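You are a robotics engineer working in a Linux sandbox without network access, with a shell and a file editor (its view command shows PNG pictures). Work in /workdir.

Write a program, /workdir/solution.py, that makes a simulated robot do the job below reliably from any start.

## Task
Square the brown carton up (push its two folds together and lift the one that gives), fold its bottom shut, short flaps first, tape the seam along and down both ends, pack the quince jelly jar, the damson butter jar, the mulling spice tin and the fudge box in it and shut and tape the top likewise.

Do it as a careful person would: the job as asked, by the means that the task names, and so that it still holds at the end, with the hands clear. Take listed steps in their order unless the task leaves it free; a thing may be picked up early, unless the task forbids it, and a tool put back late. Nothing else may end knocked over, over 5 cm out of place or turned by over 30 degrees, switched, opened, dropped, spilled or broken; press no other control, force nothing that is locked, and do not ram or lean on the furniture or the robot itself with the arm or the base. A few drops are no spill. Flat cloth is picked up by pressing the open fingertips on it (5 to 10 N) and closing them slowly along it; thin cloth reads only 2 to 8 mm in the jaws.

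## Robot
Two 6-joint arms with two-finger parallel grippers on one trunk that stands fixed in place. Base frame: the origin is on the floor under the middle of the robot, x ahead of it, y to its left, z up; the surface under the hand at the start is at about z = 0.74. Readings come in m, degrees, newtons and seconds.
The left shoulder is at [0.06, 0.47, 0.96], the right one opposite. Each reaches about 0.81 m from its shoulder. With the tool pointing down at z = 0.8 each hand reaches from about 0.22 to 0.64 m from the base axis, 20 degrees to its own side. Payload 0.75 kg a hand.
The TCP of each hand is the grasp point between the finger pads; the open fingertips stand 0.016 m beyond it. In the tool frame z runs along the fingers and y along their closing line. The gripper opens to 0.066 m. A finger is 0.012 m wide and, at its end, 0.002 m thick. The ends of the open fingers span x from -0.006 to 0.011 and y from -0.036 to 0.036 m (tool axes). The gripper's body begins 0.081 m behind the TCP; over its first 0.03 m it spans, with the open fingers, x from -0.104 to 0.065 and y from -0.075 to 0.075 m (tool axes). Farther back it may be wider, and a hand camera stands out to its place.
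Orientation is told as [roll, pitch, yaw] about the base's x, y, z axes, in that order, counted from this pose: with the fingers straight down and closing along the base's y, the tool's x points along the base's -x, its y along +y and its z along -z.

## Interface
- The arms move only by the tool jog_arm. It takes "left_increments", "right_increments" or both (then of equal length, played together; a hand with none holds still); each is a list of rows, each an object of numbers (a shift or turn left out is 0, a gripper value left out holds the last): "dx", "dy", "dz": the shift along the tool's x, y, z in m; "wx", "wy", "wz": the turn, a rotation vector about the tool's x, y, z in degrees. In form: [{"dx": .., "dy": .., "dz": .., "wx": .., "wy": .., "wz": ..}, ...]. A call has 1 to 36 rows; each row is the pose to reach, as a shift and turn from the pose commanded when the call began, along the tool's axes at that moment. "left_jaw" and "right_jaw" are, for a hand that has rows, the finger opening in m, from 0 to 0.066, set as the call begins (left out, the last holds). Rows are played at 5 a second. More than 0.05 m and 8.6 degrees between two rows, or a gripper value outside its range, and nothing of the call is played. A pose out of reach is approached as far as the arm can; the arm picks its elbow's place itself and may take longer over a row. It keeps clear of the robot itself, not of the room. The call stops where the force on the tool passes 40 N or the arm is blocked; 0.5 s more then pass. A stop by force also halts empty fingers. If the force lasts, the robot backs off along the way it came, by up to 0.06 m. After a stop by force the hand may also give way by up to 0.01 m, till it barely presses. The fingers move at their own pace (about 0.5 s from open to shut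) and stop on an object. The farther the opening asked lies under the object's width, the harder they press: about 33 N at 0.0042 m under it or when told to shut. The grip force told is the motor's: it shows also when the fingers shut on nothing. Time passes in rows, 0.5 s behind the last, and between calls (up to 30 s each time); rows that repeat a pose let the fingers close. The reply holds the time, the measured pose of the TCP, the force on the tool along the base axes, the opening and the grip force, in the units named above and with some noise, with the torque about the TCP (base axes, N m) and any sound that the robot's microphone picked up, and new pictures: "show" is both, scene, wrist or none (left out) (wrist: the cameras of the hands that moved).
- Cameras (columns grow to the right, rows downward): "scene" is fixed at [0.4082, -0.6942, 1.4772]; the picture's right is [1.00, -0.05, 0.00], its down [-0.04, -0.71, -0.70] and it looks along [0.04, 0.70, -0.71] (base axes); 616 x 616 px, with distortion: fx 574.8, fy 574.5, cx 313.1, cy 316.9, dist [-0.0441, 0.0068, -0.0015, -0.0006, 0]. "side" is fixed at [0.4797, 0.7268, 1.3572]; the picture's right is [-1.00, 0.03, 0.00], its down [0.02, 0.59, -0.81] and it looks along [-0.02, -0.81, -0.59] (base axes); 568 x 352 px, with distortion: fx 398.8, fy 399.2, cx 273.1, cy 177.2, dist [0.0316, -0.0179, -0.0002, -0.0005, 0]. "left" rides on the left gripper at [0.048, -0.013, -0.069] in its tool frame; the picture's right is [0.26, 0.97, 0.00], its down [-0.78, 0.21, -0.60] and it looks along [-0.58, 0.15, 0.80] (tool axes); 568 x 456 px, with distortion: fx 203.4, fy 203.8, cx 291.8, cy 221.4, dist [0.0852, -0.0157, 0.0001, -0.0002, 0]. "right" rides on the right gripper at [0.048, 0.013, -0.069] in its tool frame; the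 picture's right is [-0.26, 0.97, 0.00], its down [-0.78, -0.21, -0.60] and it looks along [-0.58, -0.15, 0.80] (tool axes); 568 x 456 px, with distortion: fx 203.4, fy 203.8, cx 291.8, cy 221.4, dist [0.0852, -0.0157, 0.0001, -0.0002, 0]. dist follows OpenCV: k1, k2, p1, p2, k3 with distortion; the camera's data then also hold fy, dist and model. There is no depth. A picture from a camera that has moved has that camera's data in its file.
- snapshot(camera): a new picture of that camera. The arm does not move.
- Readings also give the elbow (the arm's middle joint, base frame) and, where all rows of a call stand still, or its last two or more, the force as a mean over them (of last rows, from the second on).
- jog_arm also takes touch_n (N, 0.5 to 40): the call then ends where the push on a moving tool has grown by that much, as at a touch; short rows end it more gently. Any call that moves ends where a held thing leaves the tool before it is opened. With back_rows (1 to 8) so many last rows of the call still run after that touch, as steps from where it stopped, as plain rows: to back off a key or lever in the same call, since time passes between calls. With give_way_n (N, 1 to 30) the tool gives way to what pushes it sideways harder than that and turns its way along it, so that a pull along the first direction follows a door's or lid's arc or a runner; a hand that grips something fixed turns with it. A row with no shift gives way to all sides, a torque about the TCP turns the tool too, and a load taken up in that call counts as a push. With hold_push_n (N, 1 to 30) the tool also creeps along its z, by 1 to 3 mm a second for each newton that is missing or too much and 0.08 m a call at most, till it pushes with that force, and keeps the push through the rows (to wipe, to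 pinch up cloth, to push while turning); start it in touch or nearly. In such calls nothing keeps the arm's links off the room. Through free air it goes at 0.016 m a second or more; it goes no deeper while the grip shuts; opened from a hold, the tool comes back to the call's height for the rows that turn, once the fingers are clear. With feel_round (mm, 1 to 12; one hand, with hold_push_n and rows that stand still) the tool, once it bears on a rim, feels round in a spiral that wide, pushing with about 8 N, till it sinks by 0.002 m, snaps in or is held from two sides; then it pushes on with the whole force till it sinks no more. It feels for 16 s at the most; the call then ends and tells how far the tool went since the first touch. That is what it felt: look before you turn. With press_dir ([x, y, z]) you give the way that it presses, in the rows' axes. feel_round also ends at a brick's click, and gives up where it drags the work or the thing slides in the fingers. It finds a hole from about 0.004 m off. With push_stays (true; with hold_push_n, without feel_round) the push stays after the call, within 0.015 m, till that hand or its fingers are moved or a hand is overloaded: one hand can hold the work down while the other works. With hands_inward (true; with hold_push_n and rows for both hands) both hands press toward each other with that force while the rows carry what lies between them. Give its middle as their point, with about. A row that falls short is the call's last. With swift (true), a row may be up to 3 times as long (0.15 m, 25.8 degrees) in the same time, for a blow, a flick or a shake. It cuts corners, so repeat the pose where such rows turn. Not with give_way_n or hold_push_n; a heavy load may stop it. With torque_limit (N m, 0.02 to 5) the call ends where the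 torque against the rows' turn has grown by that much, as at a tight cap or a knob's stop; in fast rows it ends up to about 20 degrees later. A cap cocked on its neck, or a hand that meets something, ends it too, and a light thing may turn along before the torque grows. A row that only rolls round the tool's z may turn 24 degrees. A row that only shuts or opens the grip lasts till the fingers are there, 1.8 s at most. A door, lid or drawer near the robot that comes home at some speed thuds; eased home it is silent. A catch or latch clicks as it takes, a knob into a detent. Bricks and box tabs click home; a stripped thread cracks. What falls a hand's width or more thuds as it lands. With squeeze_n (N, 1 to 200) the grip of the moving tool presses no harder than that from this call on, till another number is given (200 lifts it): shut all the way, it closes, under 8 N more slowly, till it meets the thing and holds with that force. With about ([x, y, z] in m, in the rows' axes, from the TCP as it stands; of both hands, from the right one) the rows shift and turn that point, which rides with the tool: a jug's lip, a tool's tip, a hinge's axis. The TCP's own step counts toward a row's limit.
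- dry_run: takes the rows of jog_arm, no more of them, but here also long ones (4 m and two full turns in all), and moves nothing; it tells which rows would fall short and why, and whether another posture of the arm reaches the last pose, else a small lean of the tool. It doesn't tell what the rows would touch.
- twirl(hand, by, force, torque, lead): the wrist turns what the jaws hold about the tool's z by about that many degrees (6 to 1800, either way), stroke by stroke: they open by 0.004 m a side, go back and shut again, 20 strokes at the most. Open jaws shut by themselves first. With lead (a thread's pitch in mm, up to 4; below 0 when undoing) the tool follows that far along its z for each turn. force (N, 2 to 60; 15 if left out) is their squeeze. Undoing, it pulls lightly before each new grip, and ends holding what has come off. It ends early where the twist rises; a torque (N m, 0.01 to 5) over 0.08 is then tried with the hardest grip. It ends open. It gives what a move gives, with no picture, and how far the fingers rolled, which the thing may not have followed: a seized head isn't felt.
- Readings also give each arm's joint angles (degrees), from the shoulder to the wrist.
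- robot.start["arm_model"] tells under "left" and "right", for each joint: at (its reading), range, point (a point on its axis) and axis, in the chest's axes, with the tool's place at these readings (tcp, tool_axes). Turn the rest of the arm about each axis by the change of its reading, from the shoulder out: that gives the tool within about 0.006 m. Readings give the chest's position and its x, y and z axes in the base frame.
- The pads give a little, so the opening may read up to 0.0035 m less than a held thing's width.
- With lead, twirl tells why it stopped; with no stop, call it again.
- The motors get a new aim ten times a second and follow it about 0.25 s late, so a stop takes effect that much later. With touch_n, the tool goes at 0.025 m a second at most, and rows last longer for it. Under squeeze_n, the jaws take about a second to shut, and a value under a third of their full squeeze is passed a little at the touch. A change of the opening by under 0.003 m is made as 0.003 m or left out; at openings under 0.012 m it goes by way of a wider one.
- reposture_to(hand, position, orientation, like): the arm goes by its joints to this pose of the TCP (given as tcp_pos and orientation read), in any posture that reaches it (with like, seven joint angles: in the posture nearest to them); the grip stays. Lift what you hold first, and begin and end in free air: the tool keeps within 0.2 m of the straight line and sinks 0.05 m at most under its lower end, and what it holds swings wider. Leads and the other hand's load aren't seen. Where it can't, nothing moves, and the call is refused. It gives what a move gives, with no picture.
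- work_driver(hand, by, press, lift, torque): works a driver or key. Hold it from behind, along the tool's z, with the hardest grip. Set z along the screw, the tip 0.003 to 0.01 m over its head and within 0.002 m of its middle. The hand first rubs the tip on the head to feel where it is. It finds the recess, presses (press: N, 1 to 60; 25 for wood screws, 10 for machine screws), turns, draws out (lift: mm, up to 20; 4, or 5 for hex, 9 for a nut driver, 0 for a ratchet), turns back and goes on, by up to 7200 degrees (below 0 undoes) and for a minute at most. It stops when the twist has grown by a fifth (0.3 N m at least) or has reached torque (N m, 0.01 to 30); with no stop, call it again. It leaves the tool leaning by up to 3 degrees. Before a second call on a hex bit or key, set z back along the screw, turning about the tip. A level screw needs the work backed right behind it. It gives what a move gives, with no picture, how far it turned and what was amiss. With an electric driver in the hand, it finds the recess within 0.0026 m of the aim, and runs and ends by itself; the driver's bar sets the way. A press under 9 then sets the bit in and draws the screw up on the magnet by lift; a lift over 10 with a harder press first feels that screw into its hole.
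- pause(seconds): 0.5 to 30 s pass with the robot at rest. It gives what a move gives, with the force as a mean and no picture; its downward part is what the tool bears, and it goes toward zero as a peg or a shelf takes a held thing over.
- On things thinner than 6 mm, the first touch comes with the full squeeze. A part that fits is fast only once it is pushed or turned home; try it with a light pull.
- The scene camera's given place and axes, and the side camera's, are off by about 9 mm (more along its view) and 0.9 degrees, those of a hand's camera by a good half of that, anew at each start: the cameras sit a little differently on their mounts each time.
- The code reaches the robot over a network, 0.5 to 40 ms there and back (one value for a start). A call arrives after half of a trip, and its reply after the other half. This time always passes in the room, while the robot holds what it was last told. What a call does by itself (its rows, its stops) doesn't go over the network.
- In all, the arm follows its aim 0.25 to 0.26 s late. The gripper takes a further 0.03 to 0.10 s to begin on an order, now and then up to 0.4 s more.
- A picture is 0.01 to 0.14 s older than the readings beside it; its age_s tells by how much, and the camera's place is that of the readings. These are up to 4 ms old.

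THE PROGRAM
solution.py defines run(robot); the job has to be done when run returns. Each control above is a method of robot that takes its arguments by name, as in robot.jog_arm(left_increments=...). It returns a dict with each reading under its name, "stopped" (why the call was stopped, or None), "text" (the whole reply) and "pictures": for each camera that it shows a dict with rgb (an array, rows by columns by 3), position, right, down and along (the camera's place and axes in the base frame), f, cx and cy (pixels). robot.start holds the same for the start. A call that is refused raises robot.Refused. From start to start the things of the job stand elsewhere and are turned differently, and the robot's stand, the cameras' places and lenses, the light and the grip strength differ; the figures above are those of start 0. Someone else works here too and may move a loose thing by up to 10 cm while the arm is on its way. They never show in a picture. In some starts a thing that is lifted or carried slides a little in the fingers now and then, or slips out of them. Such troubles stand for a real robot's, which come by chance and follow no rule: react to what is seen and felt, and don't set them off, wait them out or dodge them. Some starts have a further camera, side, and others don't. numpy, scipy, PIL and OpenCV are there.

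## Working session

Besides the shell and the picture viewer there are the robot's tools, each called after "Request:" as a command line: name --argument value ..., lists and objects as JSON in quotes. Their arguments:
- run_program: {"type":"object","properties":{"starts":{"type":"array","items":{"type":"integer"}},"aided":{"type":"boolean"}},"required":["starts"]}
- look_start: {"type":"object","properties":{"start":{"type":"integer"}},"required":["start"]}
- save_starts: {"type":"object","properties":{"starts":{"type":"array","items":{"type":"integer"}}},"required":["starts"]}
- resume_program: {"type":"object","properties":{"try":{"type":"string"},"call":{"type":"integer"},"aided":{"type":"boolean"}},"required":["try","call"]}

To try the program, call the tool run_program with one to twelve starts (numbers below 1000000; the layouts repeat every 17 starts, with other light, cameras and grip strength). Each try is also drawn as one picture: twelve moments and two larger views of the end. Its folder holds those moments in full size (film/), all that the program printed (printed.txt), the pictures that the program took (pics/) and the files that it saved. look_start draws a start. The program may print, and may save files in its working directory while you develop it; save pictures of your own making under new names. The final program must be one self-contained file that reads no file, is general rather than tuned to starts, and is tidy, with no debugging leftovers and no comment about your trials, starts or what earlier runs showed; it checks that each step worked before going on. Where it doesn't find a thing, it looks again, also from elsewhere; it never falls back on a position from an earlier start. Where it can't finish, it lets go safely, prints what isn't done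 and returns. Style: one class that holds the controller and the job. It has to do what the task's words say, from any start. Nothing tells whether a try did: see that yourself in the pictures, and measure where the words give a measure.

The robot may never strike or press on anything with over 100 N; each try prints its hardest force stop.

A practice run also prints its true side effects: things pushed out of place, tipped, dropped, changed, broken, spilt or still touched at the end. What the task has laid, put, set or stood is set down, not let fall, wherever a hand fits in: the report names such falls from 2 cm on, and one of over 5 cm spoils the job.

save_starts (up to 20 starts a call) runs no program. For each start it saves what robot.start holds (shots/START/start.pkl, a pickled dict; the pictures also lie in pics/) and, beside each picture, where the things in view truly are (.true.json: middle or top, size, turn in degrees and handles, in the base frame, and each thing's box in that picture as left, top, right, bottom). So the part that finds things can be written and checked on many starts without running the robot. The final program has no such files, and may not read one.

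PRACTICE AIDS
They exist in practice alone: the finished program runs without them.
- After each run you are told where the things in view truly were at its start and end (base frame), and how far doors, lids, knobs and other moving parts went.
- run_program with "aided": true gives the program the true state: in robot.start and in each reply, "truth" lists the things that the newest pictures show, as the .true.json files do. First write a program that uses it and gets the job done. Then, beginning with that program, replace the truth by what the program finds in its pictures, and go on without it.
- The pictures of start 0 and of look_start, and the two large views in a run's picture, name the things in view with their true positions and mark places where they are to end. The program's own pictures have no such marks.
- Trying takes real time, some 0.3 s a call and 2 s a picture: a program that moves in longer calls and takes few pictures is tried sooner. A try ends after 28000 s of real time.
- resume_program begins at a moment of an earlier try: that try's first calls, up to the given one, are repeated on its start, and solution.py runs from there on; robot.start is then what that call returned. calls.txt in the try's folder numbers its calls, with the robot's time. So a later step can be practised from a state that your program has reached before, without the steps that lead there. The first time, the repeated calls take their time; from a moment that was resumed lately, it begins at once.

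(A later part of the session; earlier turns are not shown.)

View /tmp/m.png

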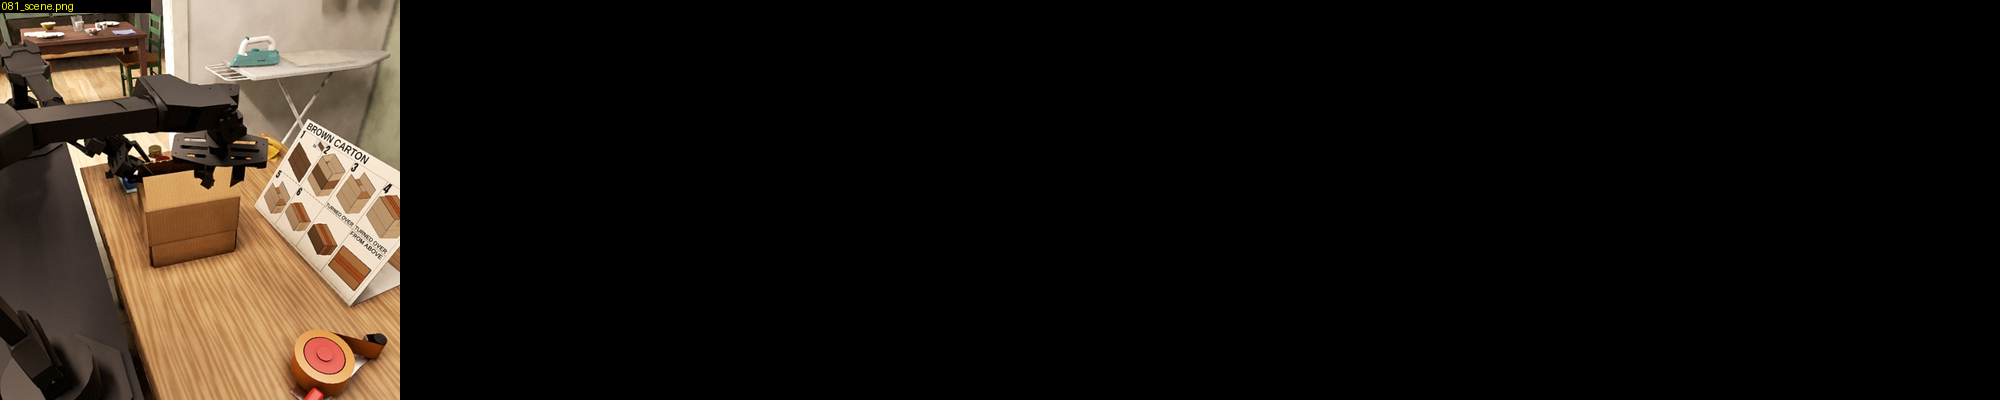

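```bash
cd /workdir; ls; ls dev runs; wc -l dev/*.py; cat dev/lib0.py
```

```text
dev
pics
runs
shots
solution.py
start0
dev:
__pycache__
an1.py
an2.py
an3.py
an4.py
cam.py
e1.py
e10.py
e11.py
e12.py
e13.py
e14.py
e15.py
e16.py
e17.py
e18.py
e19.py
e2.py
e20.py
e21.py
e22.py
e23.py
e3.py
e4.py
e5.py
e6.py
e7.py
e8.py
e9.py
fake.py
fl.py
lib0.py
mk.sh
mont.py
s2.sh
sh.sh
sq.py
st.py

runs:
002_start0
003_start0
004_start0
005_start0
006_start0
007_start0
008_start0
009_start0
010_start0
011_start4
012_start1
013_start1
014_start1
015_start1
016_start4
017_start1
018_start1
018_start4
019_start0
019_start1
019_start4
020_start1
020_start4
021_start1
021_start4
022_start1
023_start1
024_start1
025_start1
026_start1
027_start1
028_start1
029_start1
030_start1
031_start1
   14 dev/an1.py
   17 dev/an2.py
   18 dev/an3.py
   10 dev/an4.py
   23 dev/cam.py
   11 dev/e1.py
   29 dev/e10.py
   18 dev/e11.py
   24 dev/e12.py
   42 dev/e13.py
   63 dev/e14.py
   67 dev/e15.py
   62 dev/e16.py
   28 dev/e17.py
   29 dev/e18.py
   27 dev/e19.py
   24 dev/e2.py
   38 dev/e20.py
   31 dev/e21.py
   14 dev/e22.py
   25 dev/e23.py
   18 dev/e3.py
   23 dev/e4.py
   16 dev/e5.py
   28 dev/e6.py
   35 dev/e7.py
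   31 dev/e8.py
   40 dev/e9.py
   41 dev/fake.py
   18 dev/fl.py
  210 dev/lib0.py
   25 dev/mont.py
   26 dev/sq.py
   46 dev/st.py
 1171 total
import numpy as np, json, pickle, os, time
from scipy.spatial.transform import Rotation as Rot
np.set_printoptions(precision=4, suppress=True, linewidth=200)
R0=np.diag([-1.,1,-1])
def rpy(r,p,y): return Rot.from_euler('xyz',[r,p,y],degrees=True).as_matrix()@R0
def torpy(R): return Rot.from_matrix(R@R0).as_euler('xyz',degrees=True)
def rv(v): return Rot.from_rotvec(np.asarray(v,float),degrees=True).as_matrix()
def torv(R): return Rot.from_matrix(R).as_rotvec(degrees=True)
def V(*a): return np.array(a,float)
def unit(v): v=np.asarray(v,float); return v/np.linalg.norm(v)
def frame(z,y):
    z=unit(z); y=np.asarray(y,float); y=unit(y-z*(y@z)); return np.stack([np.cross(y,z),y,z],1)
def aim(az,tilt,spin=0):
    "fingers lean by tilt toward azimuth az; spin about own axis (0: big camera on the upper side)"
    return Rz(az)@Ry(180-tilt)@Rz(spin)
def Rz(a): c,s=np.cos(np.radians(a)),np.sin(np.radians(a)); return np.array([[c,-s,0],[s,c,0],[0,0,1]])
def Ry(a): c,s=np.cos(np.radians(a)),np.sin(np.radians(a)); return np.array([[c,0,s],[0,1,0],[-s,0,c]])
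def Rx(a): c,s=np.cos(np.radians(a)),np.sin(np.radians(a)); return np.array([[1,0,0],[0,c,-s],[0,s,c]])
H=('left','right')
SH={'left':V(.06,.47,.96),'right':V(.06,-.47,.96)}
SG={'left':V(-1,1,1,-1,1,-1),'right':V(1,1,1,1,1,1)}
LIM=np.array([[-175,175],[-104,70],[2,178],[-175,175],[-105,126],[-175,175]],float)
LW=0.1997
def fk(h,q,full=False):
    q=np.array(q,float)*SG[h]
    A=Rz(q[0]); e=SH[h]+A@Ry(q[1])@V(.05955,0,.3); F=A@Ry(q[1]+q[2]); w=e+F[:,2]*.3
    G=F@Rz(q[3]); R=G@Ry(q[4])@Rz(q[5]); p=w+R[:,2]*LW
    if full:
        ax=np.array([V(0,0,1),A[:,1],A[:,1],F[:,2],G[:,1],R[:,2]])*SG[h][:,None]
        return p,R,np.array([SH[h],SH[h],e,w,w,w]),ax
    return p,R
def ik(h,p,R,near=None,flip=False):
    w=p-R[:,2]*LW-SH[h]; q1=np.degrees(np.arctan2(w[1],w[0])); r=np.hypot(w[0],w[1]); d=np.hypot(r,w[2])
    a=np.hypot(.05955,.3); off=np.degrees(np.arctan2(.05955,.3))
    c=(a*a+d*d-.09)/(2*a*d)
    if abs(c)>1: return None
    q2=np.degrees(np.arctan2(r,w[2])-np.arccos(c))-off
    q3=180-np.degrees(np.arccos((a*a+.09-d*d)/(.6*a)))+off
    M=(Rz(q1)@Ry(q2+q3)).T@R
    S=[]
    for s in (1,-1):
        q5=s*np.degrees(np.arccos(np.clip(M[2,2],-1,1))); q4=np.degrees(np.arctan2(s*M[1,2],s*M[0,2])); q6=np.degrees(np.arctan2(s*M[2,1],-s*M[2,0]))
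        S.append(V(q1,q2,q3,q4,q5,q6)*SG[h])
    if near is None: return S[int(flip)]
    return min(S,key=lambda q:np.abs(q-near).sum())
def margin(q): return -99 if q is None else min((q-LIM[:,0]).min(),(LIM[:,1]-q).min())
def q6(L,h): return np.array(L[h+'_joint angles'],float)[[0,1,3,4,5,6]]
def cstate(T):
    D={t['name'].replace('brown carton ',''):t for t in T or []}; o=''
    if 'brown carton' in D: t=D['brown carton']; o+=f"C{t['centre']} yaw {t['yaw']} tilt {t['tilt']} "
    for k,t in sorted(D.items()):
        if 'now' in t: o+=''.join(w[0] for w in k.split()[:2])+f"={t['now']:.0f} "
    for k,t in D.items():
        if 'gun' in k: o+=f"G{t['centre']} yaw {t['yaw']} tilt {t['tilt']} "
    return o
def band(h,q,load=0.):
    p,R,P,A=fk(h,q,True); rad=unit(np.r_[(P[3]-SH[h])[:2],0])
    t=9.81*(.8*((P[1]+P[2])/2-P[1])+.75*((P[2]+P[3])/2-P[1])+.9*(P[3]+R[:,2]*.07-P[1]))@rad
    up=V(-.12,-.55+.12*t,0,-.2,-.22,-.2); dn=V(.12,.4+.25*t,.8,.2,.22,.2)
    return (up+dn)/2,(dn-up)/2
def lag(h,q,s):
    c,w=band(h,q); return c-w*s
class B:
    def __init__(s,robot,prev=None):
        s.t0=time.time(); s.r=robot; s.last=robot.start; s.n=0; s.f=open('out.txt','w'); s.log=[]
        s.cmd={h:(s.pose(h)[0],R0.copy()) for h in H}
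        s.at={h:s.pose(h) for h in H}; s.q={h:q6(s.last,h) for h in H}; s.dir={h:np.zeros(6) for h in H}
        if prev:
            d,k=prev[:2]; lg=[e for e in pickle.load(open(f'/workdir/runs/{d}/log.pkl','rb')) if e['n']<=k]
            for a in ('cmd','at','q','dir'): setattr(s,a,dict(lg[-1][a]))
            s.n=prev[-1]; s.log=lg
            for e in s.log: e.pop('pic',None)
    def say(s,*a): print(*a,file=s.f,flush=True)
    def pose(s,h): return np.array(s.last[h+'_tcp_pos'],float),rpy(*s.last[h+'_orientation'])
    def state(s): return dict(n=s.n,cmd=dict(s.cmd),at=dict(s.at),q=dict(s.q),dir=dict(s.dir))
    def rep(s,tag='',hands=H):
        L=s.last
        s.say(f"[{s.n}] {tag} t={L['time']} W={time.time()-s.t0:.0f} {L.get('stopped') or ''} {cstate(L.get('truth'))}")
        for h in hands:
            p,R=s.pose(h); cp,cR=s.at[h]
            s.say(f"   {h[0]} p={np.round(p,3)} e={np.round((p-cp)*1000).astype(int)} er={np.round(torv(R@cR.T),1)} F={np.round(L[h+'_wrist_force']).astype(int)} w={L[h+'_grip_width']} g={L[h+'_grasp_force']:.0f} q={q6(L,h).round().astype(int)}")
        for l in L['text'].split('\n'):
            if not l.startswith(('left_','right_','time','chest')) and 'allow a turn' not in l: s.say('   >',l)
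        s.log.append(dict(s.state(),tag=tag,L={k:v for k,v in s.last.items() if k!='pictures'}))
        if s.last.get('pictures'): s.log[-1]['pics']={c:{k:v for k,v in p.items() if k!='rgb'} for c,p in s.last['pictures'].items()}
    def path(s,h,wps,step,ang):
        p,R=s.at[h]; out=[]
        for q,Q in wps:
            q=np.array(q,float); w=torv(R.T@Q)
            n=max(1,int(np.ceil(max(np.linalg.norm(q-p)/step,np.linalg.norm(w)/ang))))
            out+=[(p+(q-p)*i/n,R@rv(w*i/n)) for i in range(1,n+1)]
            p,R=q,Q
        return out
    def jpath(s,h,wps,step,ang):
        q=s.q[h]; out=[]
        for p,R in wps:
            q2=ik(h,np.array(p,float),R,flip=q[4]<0)
            if margin(q2)<0: raise RuntimeError(f'{h} out of reach {p} {torpy(R)} {q2}')
            T=np.linspace(0,1,41); F=[fk(h,q+(q2-q)*t) for t in T]
            c=np.r_[0,np.cumsum([max(np.linalg.norm(b[0]-a[0])/step,np.linalg.norm(torv(a[1].T@b[1]))/ang,np.abs(q2-q).max()/40/12) for a,b in zip(F,F[1:])])]
            n=max(1,int(np.ceil(c[-1]))); out+=[fk(h,q+(q2-q)*t) for t in np.interp(np.arange(1,n+1)/n*c[-1],c,T)]; q=q2
        return out
    def go(s,left=None,right=None,step=0.025,ang=6,hold=0,tag='',raw=False,through=True,joint=False,**kw):
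        P={}; C={}; step=min(step,.032); ang=min(ang,6.5)
        for h,w in (('left',left),('right',right)):
            if w is None: continue
            if isinstance(w,tuple): w=[w]
            P[h]=list(w) if raw else (s.jpath if joint else s.path)(h,w,step,ang)
        n=max(len(v) for v in P.values())+hold
        for h in P:
            P[h]+= [P[h][-1]]*(n-len(P[h])); q=s.q[h]; d=s.dir[h]; C[h]=[]
            for p,R in P[h]:
                q2=ik(h,p,R,q)
                if margin(q2)<0: raise RuntimeError(f'{h} out of reach {p} {torpy(R)} {q2}')
                if np.abs(q2-q).max()>16: s.say('   > FAST JOINT',h,q.round(),q2.round())
                d=np.clip(d+(q2-q)/.25,-1,1); q=q2
                C[h].append((fk(h,q-lag(h,q,d)),q,d))
        show=kw.pop('show',None)
        for i in range(0,n,36):
            a=dict(kw)
            for h in P:
                p,R=s.cmd[h]; rows=[]
                for (q,Q),_,_ in C[h][i:i+36]:
                    d=R.T@(q-p); w=torv(R.T@Q)
                    rows.append(dict(zip(('dx','dy','dz','wx','wy','wz'),map(float,[*d,*w]))))
                a[h+'_increments']=rows
            if show and i+36>=n: a['show']=show
            s.last=s.r.jog_arm(**a); s.n+=1
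            for h in P: s.cmd[h],s.q[h],s.dir[h]=C[h][i:i+36][-1]; s.at[h]=P[h][i:i+36][-1]
            st=s.last.get('stopped')
            s.rep(tag,list(P))
            if st:
                for h in (H if 'force' in st else P): s.at[h]=s.cmd[h]=s.pose(h); s.q[h]=q6(s.last,h)
                s.log[-1].update(s.state())
                if 'held thing left' in st and through:
                    k=i+int(st.split('row ')[1].split()[0]); rest={h:P[h][min(k,n-1):] for h in P}
                    return s.go(**rest,step=max(step,.03),ang=7,tag=tag+'+',**{a:v for a,v in kw.items() if 'jaw' not in a})
                return False
        return True
    def jaw(s,h,w,hold=3,**kw):
        return s.go(**{h:s.at[h],h+'_jaw':w},hold=hold,tag=f'jaw {w}',**kw)
    def post(s,h,p,R,like=None,tag='post'):
        q=ik(h,p,R,like); d=np.clip((q-s.q[h])/.25,-1,1); c=fk(h,q-lag(h,q,d))
        a=dict(hand=h,position=[float(v) for v in c[0]],orientation=[float(v) for v in torpy(c[1])],like=[float(v) for v in np.insert(q,2,0)])
        s.last=s.r.reposture_to(**a); s.n+=1; s.cmd[h]=c; s.at[h]=(np.array(p,float),R); s.q[h]=q; s.dir[h]=d; s.rep(tag,[h])
    def sync(s,h):
        p,R=s.pose(h); s.cmd[h]=(s.cmd[h][0]+p-s.at[h][0],R@s.at[h][1].T@s.cmd[h][1]); s.at[h]=(p,R); s.q[h]=q6(s.last,h)
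    def err(s,h): return s.pose(h)[0]-s.at[h][0]
    def feel(s,step=.007,lag=.005,left_jaw=None,right_jaw=None,**W):
        "lower hands from the given poses till they lag; returns measured tip heights"
        z={}; s.go(**W,tag="over",**{k:v for k,v in dict(left_jaw=left_jaw,right_jaw=right_jaw).items() if v is not None})
        for i in range(8):
            s.go(**{h:(s.at[h][0]-V(0,0,step),s.at[h][1]) for h in W if h not in z},tag='feel')
            for h in W:
                if h not in z and s.err(h)[2]>lag: z[h]=round(s.pose(h)[0][2]+s.at[h][1][2,2]*.016,4)
            if len(z)==len(W): break
        s.say('felt',z); return z
    def pause(s,t,hands=()):
        s.last=s.r.pause(seconds=t); s.n+=1; s.rep('pause',hands)
    def snap(s,*cs):
        for c in cs:
            r=s.r.snapshot(camera=c); s.pic=r['pictures'][c]; s.n+=1
            if 'truth' in r: s.last['truth']=r['truth']
            s.log.append(dict(s.state(),tag='snap '+c,L={**s.last,**r,'pictures':None},pic={k:v for k,v in s.pic.items()}))
    def truth(s): return {t['name'].replace('brown carton ',''):t for t in s.last.get('truth',[])}
    def done(s): pickle.dump(s.log,open('log.pkl','wb'))
def tip(p,R,d=.016): return (np.array(p,float)-R[:,2]*d,R)
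def cs(a): return np.cos(np.radians(a))
def sn(a): return np.sin(np.radians(a))
def wang(b):
    t=b.truth()
    return t['left wall']['now'] if 'left wall' in t else t['right wall']['now'] if 'right wall' in t else 180-t['back wall']['now']
def cxy(b): return b.truth()['brown carton']['centre'][:2]
def vgrip(cx,cy,th,w=.03,press=0.,back=0.):
    be=np.clip((180-th)/2,18,50); R=rpy(be,0,0)
    u=w*(cs(be)+sn(be)*cs(max(th,90-be))/sn(max(th,90-be)))
    C=V(cx,cy-.11-.15*cs(th)-.0035*np.tan(np.radians(90-max(th,60)/2)),.747+.15*sn(th))
    return tip(C+V(0,u,0)-w/2*R[:,1]+press*V(0,cs(th),-sn(th))-back*R[:,2],R)
ROLLER=V(.1415,-.050,0)
class Gun:
    def __init__(s,gu=-.048,gz=-.006,lean=0,spin=0):
        s.g=V(gu,-.0165,gz); s.Rg=Ry(-lean)@R0@Rz(spin)
    def lying(s,c,yaw,dz=0): G=Rz(yaw); return (V(*c)+G@s.g+V(0,0,dz),G@s.Rg)
    def at(s,p,az,lam):
        d=V(cs(az),sn(az),0); z=V(0,0,1); u=-z*cs(lam)-d*sn(lam); v=-d*cs(lam)+z*sn(lam)
        G=np.stack([u,v,np.cross(u,v)],1); return (np.asarray(p)+G@(s.g-ROLLER),G@s.Rg)
class Box:
    "standing carton: centre c of the upper rim, seam azimuth az"
    def __init__(s,c,az=0): s.c=V(*c); s.az=az
    def P(s,a,b,h=0): return s.c+Rz(s.az)@V(a,b,h)
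    def flap(s,side,ang,r,along=0):
        "point on the outer face of a flap; side 0 far, 90 left, 180 near, 270 right"
        short=side%180==0; d=(.108 if short else .0735)-r*sn(ang)+.002*cs(ang); h=(-.004 if short else 0)+r*cs(ang)+.002*sn(ang)
        return s.c+Rz(s.az+side)@V(d,along,h)
def tbox(b,z=.916):
    t=b.truth()['inside']; return Box((*t['top'][:2],z),(t['yaw']+90)%180-90)
def lean(az,t,R): return Rz(az)@Ry(-t)@Rz(-az)@R

def tbox(b,z=.916):
    t=b.truth(); ys=t['inside']; az=(ys['yaw']+90)%180-90
    for a,c in (('left wall','right wall'),('left bottom flap','right bottom flap')):
        if a in t and c in t:
            k='pivot' if 'flap' in a else 'centre'; m=(V(*t[a][k])+V(*t[c][k]))/2; return Box((m[0],m[1],z),az)
    return Box((*ys['top'][:2],z),az)
def arc(a0,a1,d=10): return np.linspace(a0,a1,int(np.ceil(abs(a1-a0)/d))+1)

def tbox(b,z=.916):
    t=b.truth()['brown carton']; a=t['yaw']+wang(b)
    return Box((t['centre'][0]+.0765*cs(a),t['centre'][1]+.0765*sn(a),z),(t['yaw']+90)%180-90)
def over(P,h): return (P[0]+V(0,0,h),P[1])
```

```bash
cd /workdir; cat dev/st.py; echo ------; cat dev/e23.py; echo -----; cat dev/e16.py; cat dev/mk.sh; cat dev/s2.sh; cat dev/fake.py
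```

```text
def stand(b,A,c):
    fake='Fake' in str(b.r)
    b.post('left',*tip((.2,.17,1.03),aim(-45,45))); b.sync('right')
    W=lambda a,h: tip(Box(c,a).P(-.013,-.073,h),aim(a,0,0))
    b.go(right=[W(a,.012) for a in arc(0,180+A,30)],tag='turn')
    b.go(right=W(180+A,-.011),step=.01,tag='set down')
    X=Box(c,A) if fake else tbox(b)
    A=X.az; X=Box(X.P(.014,0),A); RL=aim(A,50)
    S=lambda a,h=.015: tip(X.P(a,-.035,h),RL)
    b.go(left=[S(-.17,.07),S(-.16),S(-.135)],left_jaw=.0,tag='before')
    b.go(left=S(-.09),step=.012,tag='shear'); b.go(left=[S(-.16),S(-.16,.055)],step=.015,left_jaw=.04,tag='back')
    b.jaw('right',.05,hold=2); b.go(right=[tip(X.P(0,.068,.04),lean(A+90,8,aim(180+A,0))),tip(X.P(0,.06,.10),lean(A+90,18,aim(180+A,0)))],tag='out')
    if not fake: b.snap('scene'); X=tbox(b)
    b.say('box',X.c,X.az); return X
def flaps(b,X):
    fake='Fake' in str(b.r); A=X.az; RR=aim(A,0,-90); RL=aim(A,50)
    def rs(a): p,R=tip(X.flap(0,a,np.interp(a,(20,100),(.055,.076)),np.interp(a,(40,90),(0,-.018))),RR); return (p-Rz(A)@V(.035,0,0),R)
    ls=lambda a: tip(X.flap(180,a,np.interp(a,(0,100),(.055,.042))),RL)
    b.go(right=[tip(X.P(.03,0,.10),lean(A+90,8,aim(A+150,0))),tip(X.P(.10,0,.10),lean(A+90,5,RR)),rs(-15)],left=ls(-15),right_jaw=.066,tag='far')
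    for a0,a1 in ((-5,50),(60,105)): b.go(right=[rs(a) for a in arc(a0,a1)],left=[ls(a) for a in arc(a0,a1)],tag=f'both {a1}')
    b.go(left=[tip(X.P(-.16,0,.05),RL)],tag='left out')
    if not fake: X=tbox(b); A=X.az
    def ll(a,out=0,dz=0): p,R=tip(X.flap(90,a,.052,.082+out),rv(Rz(A)[:,0]*a)@aim(A,80)); return (p+V(0,0,dz),R)
    b.go(left=[ll(0,.08,.01),ll(0,.06)],joint=True,left_jaw=.05,tag='round'); b.snap('left'); b.go(left=ll(0),tag='in'); b.jaw('left',0.,hold=2)
    for a0,a1 in ((0,20),(30,50),(60,72)): b.go(left=[ll(a,0,-.005) for a in arc(a0,a1)],tag=f'long {a1}')
    b.snap('scene')
    b.go(right=tip(X.P(0,-.03,.10),RR),tag='right out')
    RR=aim(A+90,30); rl=lambda a: tip(X.flap(270,a,np.interp(a,(30,90),(.055,.066)),.025),RR)
    b.go(right=[tip(X.P(.02,-.12,.11),aim(A+90,20)),rl(-30)],right_jaw=.03,tag='round')
    for a0,a1 in ((-20,30),(40,88)): b.go(right=[rl(a) for a in arc(a0,a1)],tag=f'long {a1}')
    b.go(left=[ll(60,0,0)],left_jaw=.012,hold=2,tag='let go'); b.go(left=[ll(50,.07)],right=[rl(88)]*3+[rl(100)],tag='off')
    if not fake: b.snap('scene'); X=tbox(b); A=X.az
    R=aim(A,50)
    b.go(left=[tip(X.P(-.13,.03,.09),R),tip(X.P(-.075,.02,.07),R)],joint=True,left_jaw=.066,tag='over')
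    b.go(left=[tip(X.P(-.075,.012,.03),R),tip(X.P(-.075,-.004,-.018),R)],step=.015,tag='hold')
    b.go(right=[over(b.at['right'],.07),tip(X.P(.04,-.2,.12),RR)],tag='away'); b.snap('scene','left')
    return X if fake else tbox(b)
def fetch(b):
    fake='Fake' in str(b.r)
    g=Gun(-.05,-.006,0,180); c,yaw=(.472,-.578,.769),21
    b.go(right=g.lying(c,yaw,.12),joint=True,right_jaw=.066,step=.03,tag='to gun'); b.snap('right')
    b.go(right=[g.lying(c,yaw,.06),g.lying(c,yaw)],step=.015,show='wrist')
    b.jaw('right',0.)
    b.go(right=g.lying(c,yaw,.25),tag='lift'); b.snap('scene','right')
    t=b.truth().get('red tape gun'); b.say(t,b.pose('right'))
    return Gun(-.05,-.006,t['tilt'] if t and not fake else 52,180)
------
PREV=('021_start1',31,31)
exec(open('/workdir/dev/st.py').read())
def main(b):
    fake='Fake' in str(b.r)
    X=stand(b,-33,(.345,-.14,.916)); X=flaps(b,X); A=X.az; R=aim(A,50)
    t=b.truth()
    if not fake and min(t.get(k+' bottom flap',{'now':90})['now'] for k in ('front','back'))<70: return
    g=fetch(b)
    if fake: X=Box((.385,-.14,.916),-28)
    G=lambda a,h,l,bb=0: g.at(X.P(a,bb,h),X.az+180,l)
    b.go(right=[G(.15,0,0,-.1),G(.16,-.0,0)],joint=True,tag='carry'); b.snap('scene','left')
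    b.go(right=[G(.16,-.05,0),G(.135,-.05,0)],step=.015,tag='near')
    for a in (.122,.112): b.go(right=G(a,-.05,0),step=.01,tag=f'press {a}')
    b.snap('scene')
    b.go(right=G(.112,-.005,0),step=.008,tag='up'); b.snap('scene')
    b.go(right=[G(.108,.006,5),G(.09,.006,15)],step=.008,tag='edge'); b.snap('scene','left')
    b.go(right=G(.02,.004,20),step=.01,tag='along'); b.snap('scene','left')
    RL=aim(A-70,55)
    b.go(left=[tip(X.P(-.09,0,.06),R),tip(X.P(-.12,.10,.10),aim(A-30,30)),tip(X.P(-.03,.09,.06),RL)],joint=True,tag='aside'); b.snap('scene','left')
    b.go(left=tip(X.P(-.03,.055,-.008),RL),left_jaw=.02,step=.015,tag='press')
    b.go(right=[G(-.04,.004,25),G(-.10,.004,40)],step=.01,tag='along'); b.snap('scene','left')
    b.go(right=[G(-.116,-.005,45),G(-.116,-.05,50)],step=.008,tag='down'); b.snap('scene')
    for l in (35,20): b.go(right=G(-.116,-.05,l),step=.008,tag=f'cut {l}'); b.snap('scene')
    b.go(right=G(-.17,-.03,30),step=.01,tag='off'); b.snap('scene')
    b.go(right=G(-.16,.04,30),left=tip(X.P(-.03,.13,.15),aim(A-70,40)),step=.02,tag='up'); b.snap('scene','left')
-----
def square(b,top=130,dwell=2):
    fake='Fake' in str(b.r)
    cx,cy=cxy(b); yl=cy+.113; yr=cy-.263
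    RL,RR=aim(-90,22),aim(90,22)
    b.post('left',*tip((cx,yl+.03,.79),RL)); b.post('right',*tip((cx,yr-.03,.79),RR))
    z=b.feel(left=tip((cx,yl+.025,.76),RL),right=tip((cx,yr-.025,.76),RR),left_jaw=.04,right_jaw=.04) if not fake else dict(left=.745,right=.745)
    L=lambda dy,dz,R=RL: tip((cx,yl+dy,z['left']+dz),R)
    Rr=lambda a,c,s=0: tip((cx,cy-.11+s-(.153-c)*cs(a),z['right']+.002+(.153-c)*sn(a)),RR)
    b.go(left=[L(.02,0),L(-.003,-.001)],right=[Rr(0,-.02),Rr(0,.0)],step=.01)
    c=0
    for i in range(8):
        c+=.006; b.go(right=Rr(0,c),tag=f'c={c:.3f}')
        if b.err('right')[1]<-.010: break
    for a in (9,14,18,22,25):
        b.go(right=Rr(a,c),step=.008,tag=f'a={a}')
        if wang(b)>5: break
        c+=.003
    b.go(right=[Rr(a,.008) for a in range(a+5,46,5)],step=.012,tag='45')
    def Rw(a):
        return Rr(a,np.interp(a,(60,90),(.008,.013)))
    b.go(right=[Rw(a) for a in range(50,91,4)],left=L(-.002,.002,aim(-90,55)),step=.012,tag='90')
    for t in range(100,top+1,10): b.go(right=[Rw(a) for a in (t-5,t)],step=.012,tag=f'{t}')
    b.pause(dwell)
    b.go(right=[Rw(a) for a in range(top-10,49,-10)]+[(Rw(50)[0]+V(0,-.05,.04),RR)],tag='release')
    b.go(left=[tip((cx,cy+.16,.87),aim(-90,50)),tip((cx-.07,cy+.3,.98),aim(-70,30))],step=.04,tag='left away')

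def mainA(b):
    square(b); fake='Fake' in str(b.r)
    cx,cy=cxy(b); th=60 if fake else wang(b); y=cy-.15*cs(th); z=.745+.15*sn(th)
    R=aim(0,88,-90); x=cx-.033
    b.go(right=[tip((cx-.07,cy-.25,.97),aim(45,50,0)),tip((x-.12,y,.96),aim(0,58,-90)),tip((x-.11,y,z),aim(0,58,-90))],right_jaw=.066,step=.035,ang=7,tag='before')
    b.snap('right')
    b.go(right=[tip((x-.06,y,z),aim(0,70,-90)),tip((x-.03,y,z),aim(0,80,-90)),tip((x,y,z),R)],step=.015,tag='in'); b.jaw('right',0.,hold=2); b.snap('side')
    b.go(right=tip((x,y,z+.11),R),tag='up')
    D=aim(0,0,-90)
    b.go(right=tip((.45,-.13,.99),D),tag='pitch'); b.snap('side')
    D=Rz(-90)@D
    b.go(right=tip((.39,-.19,.97),D),tag='yaw'); b.snap('scene')
    b.go(right=tip((.39,-.19,.74+.126+.04),D),step=.012,tag='down'); b.snap('scene','side','left')
    for t in b.last.get('truth',[]):
        if 'carton' in t['name']: b.say(t)
def mainB(b):
    cx,cy=cxy(b); g=Gun(gu=-.05,gz=-.006,lean=0); c,yaw=(.427,-.459,.769),17
    b.post('right',*g.lying(c,yaw,.1))
    b.go(right=[g.lying(c,yaw,.06),g.lying(c,yaw)],right_jaw=.066,step=.015,show='wrist')
    b.jaw('right',0.)
    b.go(right=g.lying(c,yaw,.2),tag='lift',show='wrist'); g=Gun(-.05,-.006,41)
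    b.post('left',V(.45,-.07,.85),aim(-100,55))
    y=-.2; z=.7525+.012; P=lambda x,dz,l: g.at((x,y,z+dz),180,l)
    b.go(right=P(.46,.08,20),tag='carry'); b.snap('left'); b.go(right=P(.46,.04,20))
    for dz in (.015,.005,-.003,-.01): b.go(right=P(.46,dz,20),tag=f'down {dz}')
    b.snap('left')
    b.go(right=P(.42,-.008,20),step=.006,tag='roll'); b.snap('left')
    b.go(right=P(.38,-.008,20),step=.006,tag='roll'); b.snap('left')
    b.go(right=P(.37,.025,20),step=.006,tag='lift'); b.snap('left')
    b.go(right=P(.35,.05,20),step=.006,tag='lift'); b.snap('left')
    b.go(right=P(.35,.05,-30),step=.012,tag='tilt'); b.snap('left')
    b.go(right=P(.32,.07,-60),step=.012,tag='tilt'); b.snap('left')
    b.go(right=P(.29,.07,-75),step=.012,tag='tilt'); b.snap('left')
    b.go(right=P(.36,.05,-20),step=.012,tag='slack'); b.snap('left')
    b.go(right=P(.36,.2,0),step=.012,tag='pull'); b.snap('left','scene')
def main(b): {.42:mainA,.37:mainB}[round(cxy(b)[0],2)](b)
#!/bin/bash
cat > /workdir/solution.py <<EOT
import sys; sys.path.insert(0,'/workdir/dev')
from lib0 import *
$(cat $1)
def run(robot):
    b=B(robot,globals().get('PREV'))
    try: main(b)
    finally: b.done()
EOT
#!/bin/bash
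bash /workdir/dev/sh.sh | sed 's/ tilt 90//; s/ rw=[0-9]*//; s/ w=[0-9.]* g=[0-9]*//g; s/ p=\[[^]]*\]//g; s/ F=\[[^]]*\]//g'
"offline reach check of solution.py with an ideal robot"
import sys,runpy,os,copy; sys.path.insert(0,'/workdir/dev')
from lib0 import *
import lib0
class Fake:
    class Refused(Exception): pass
    def __init__(s,prev):
        if prev:
            lg=[e for e in pickle.load(open(f'/workdir/runs/{prev[0]}/log.pkl','rb')) if e['n']<=prev[1]]
            s.start=copy.deepcopy(lg[-1]['L']); s.cmd=dict(lg[-1]['cmd'])
        else:
            k=sys.argv[1] if len(sys.argv)>1 else '0'
            s.start=pickle.load(open(f'/workdir/shots/{k}/start.pkl','rb')); lg=[]
            s.start['truth']=json.load(open(f'/workdir/shots/{k}/pics/000_scene.true.json'))['things']
            s.cmd={h:(np.array(s.start[h+'_tcp_pos']),R0) for h in H}
        s.L={k:v for k,v in s.start.items() if k!='pictures'}; s.L['text']=''; s.t0=s.L['time']
    def rep(s,dt):
        s.L=dict(s.L); s.L['time']=round(s.L['time']+dt,1)
        for h in H:
            s.L[h+'_tcp_pos']=list(s.cmd[h][0]); s.L[h+'_orientation']=list(torpy(s.cmd[h][1]))
            q=ik(h,*s.cmd[h],q6(s.L,h))
            if q is not None: s.L[h+'_joint angles']=list(np.insert(q,2,0))
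        return s.L
    def jog_arm(s,**a):
        for h in H:
            if h+'_increments' not in a: continue
            p,R=s.cmd[h]; pp,pR=p,R; n=len(a[h+'_increments'])
            for r in a[h+'_increments']:
                q=p+R@V(r['dx'],r['dy'],r['dz']); Q=R@rv([r['wx'],r['wy'],r['wz']])
                assert np.linalg.norm(q-pp)<.05 and np.linalg.norm(torv(pR.T@Q))<8.6,('row too long',q-pp,torv(pR.T@Q))
                pp,pR=q,Q
            s.cmd[h]=(pp,pR)
        return s.rep(n*.2+.55)
    def reposture_to(s,hand,position,orientation,like=None):
        s.cmd[hand]=(np.array(position),rpy(*orientation)); s.L[hand+'_joint angles']=like
        assert margin(np.array(like)[[0,1,3,4,5,6]])>0,like
        return s.rep(2.5)
    def pause(s,seconds): return s.rep(seconds)
    def snapshot(s,camera): return {'pictures':{camera:{}}}
os.makedirs('/tmp/fk',exist_ok=True); os.chdir('/tmp/fk')
g=runpy.run_path('/workdir/solution.py'); r=Fake(g.get('PREV')); g['run'](r); print('ok, sim s',round(r.L['time']-r.t0))
```

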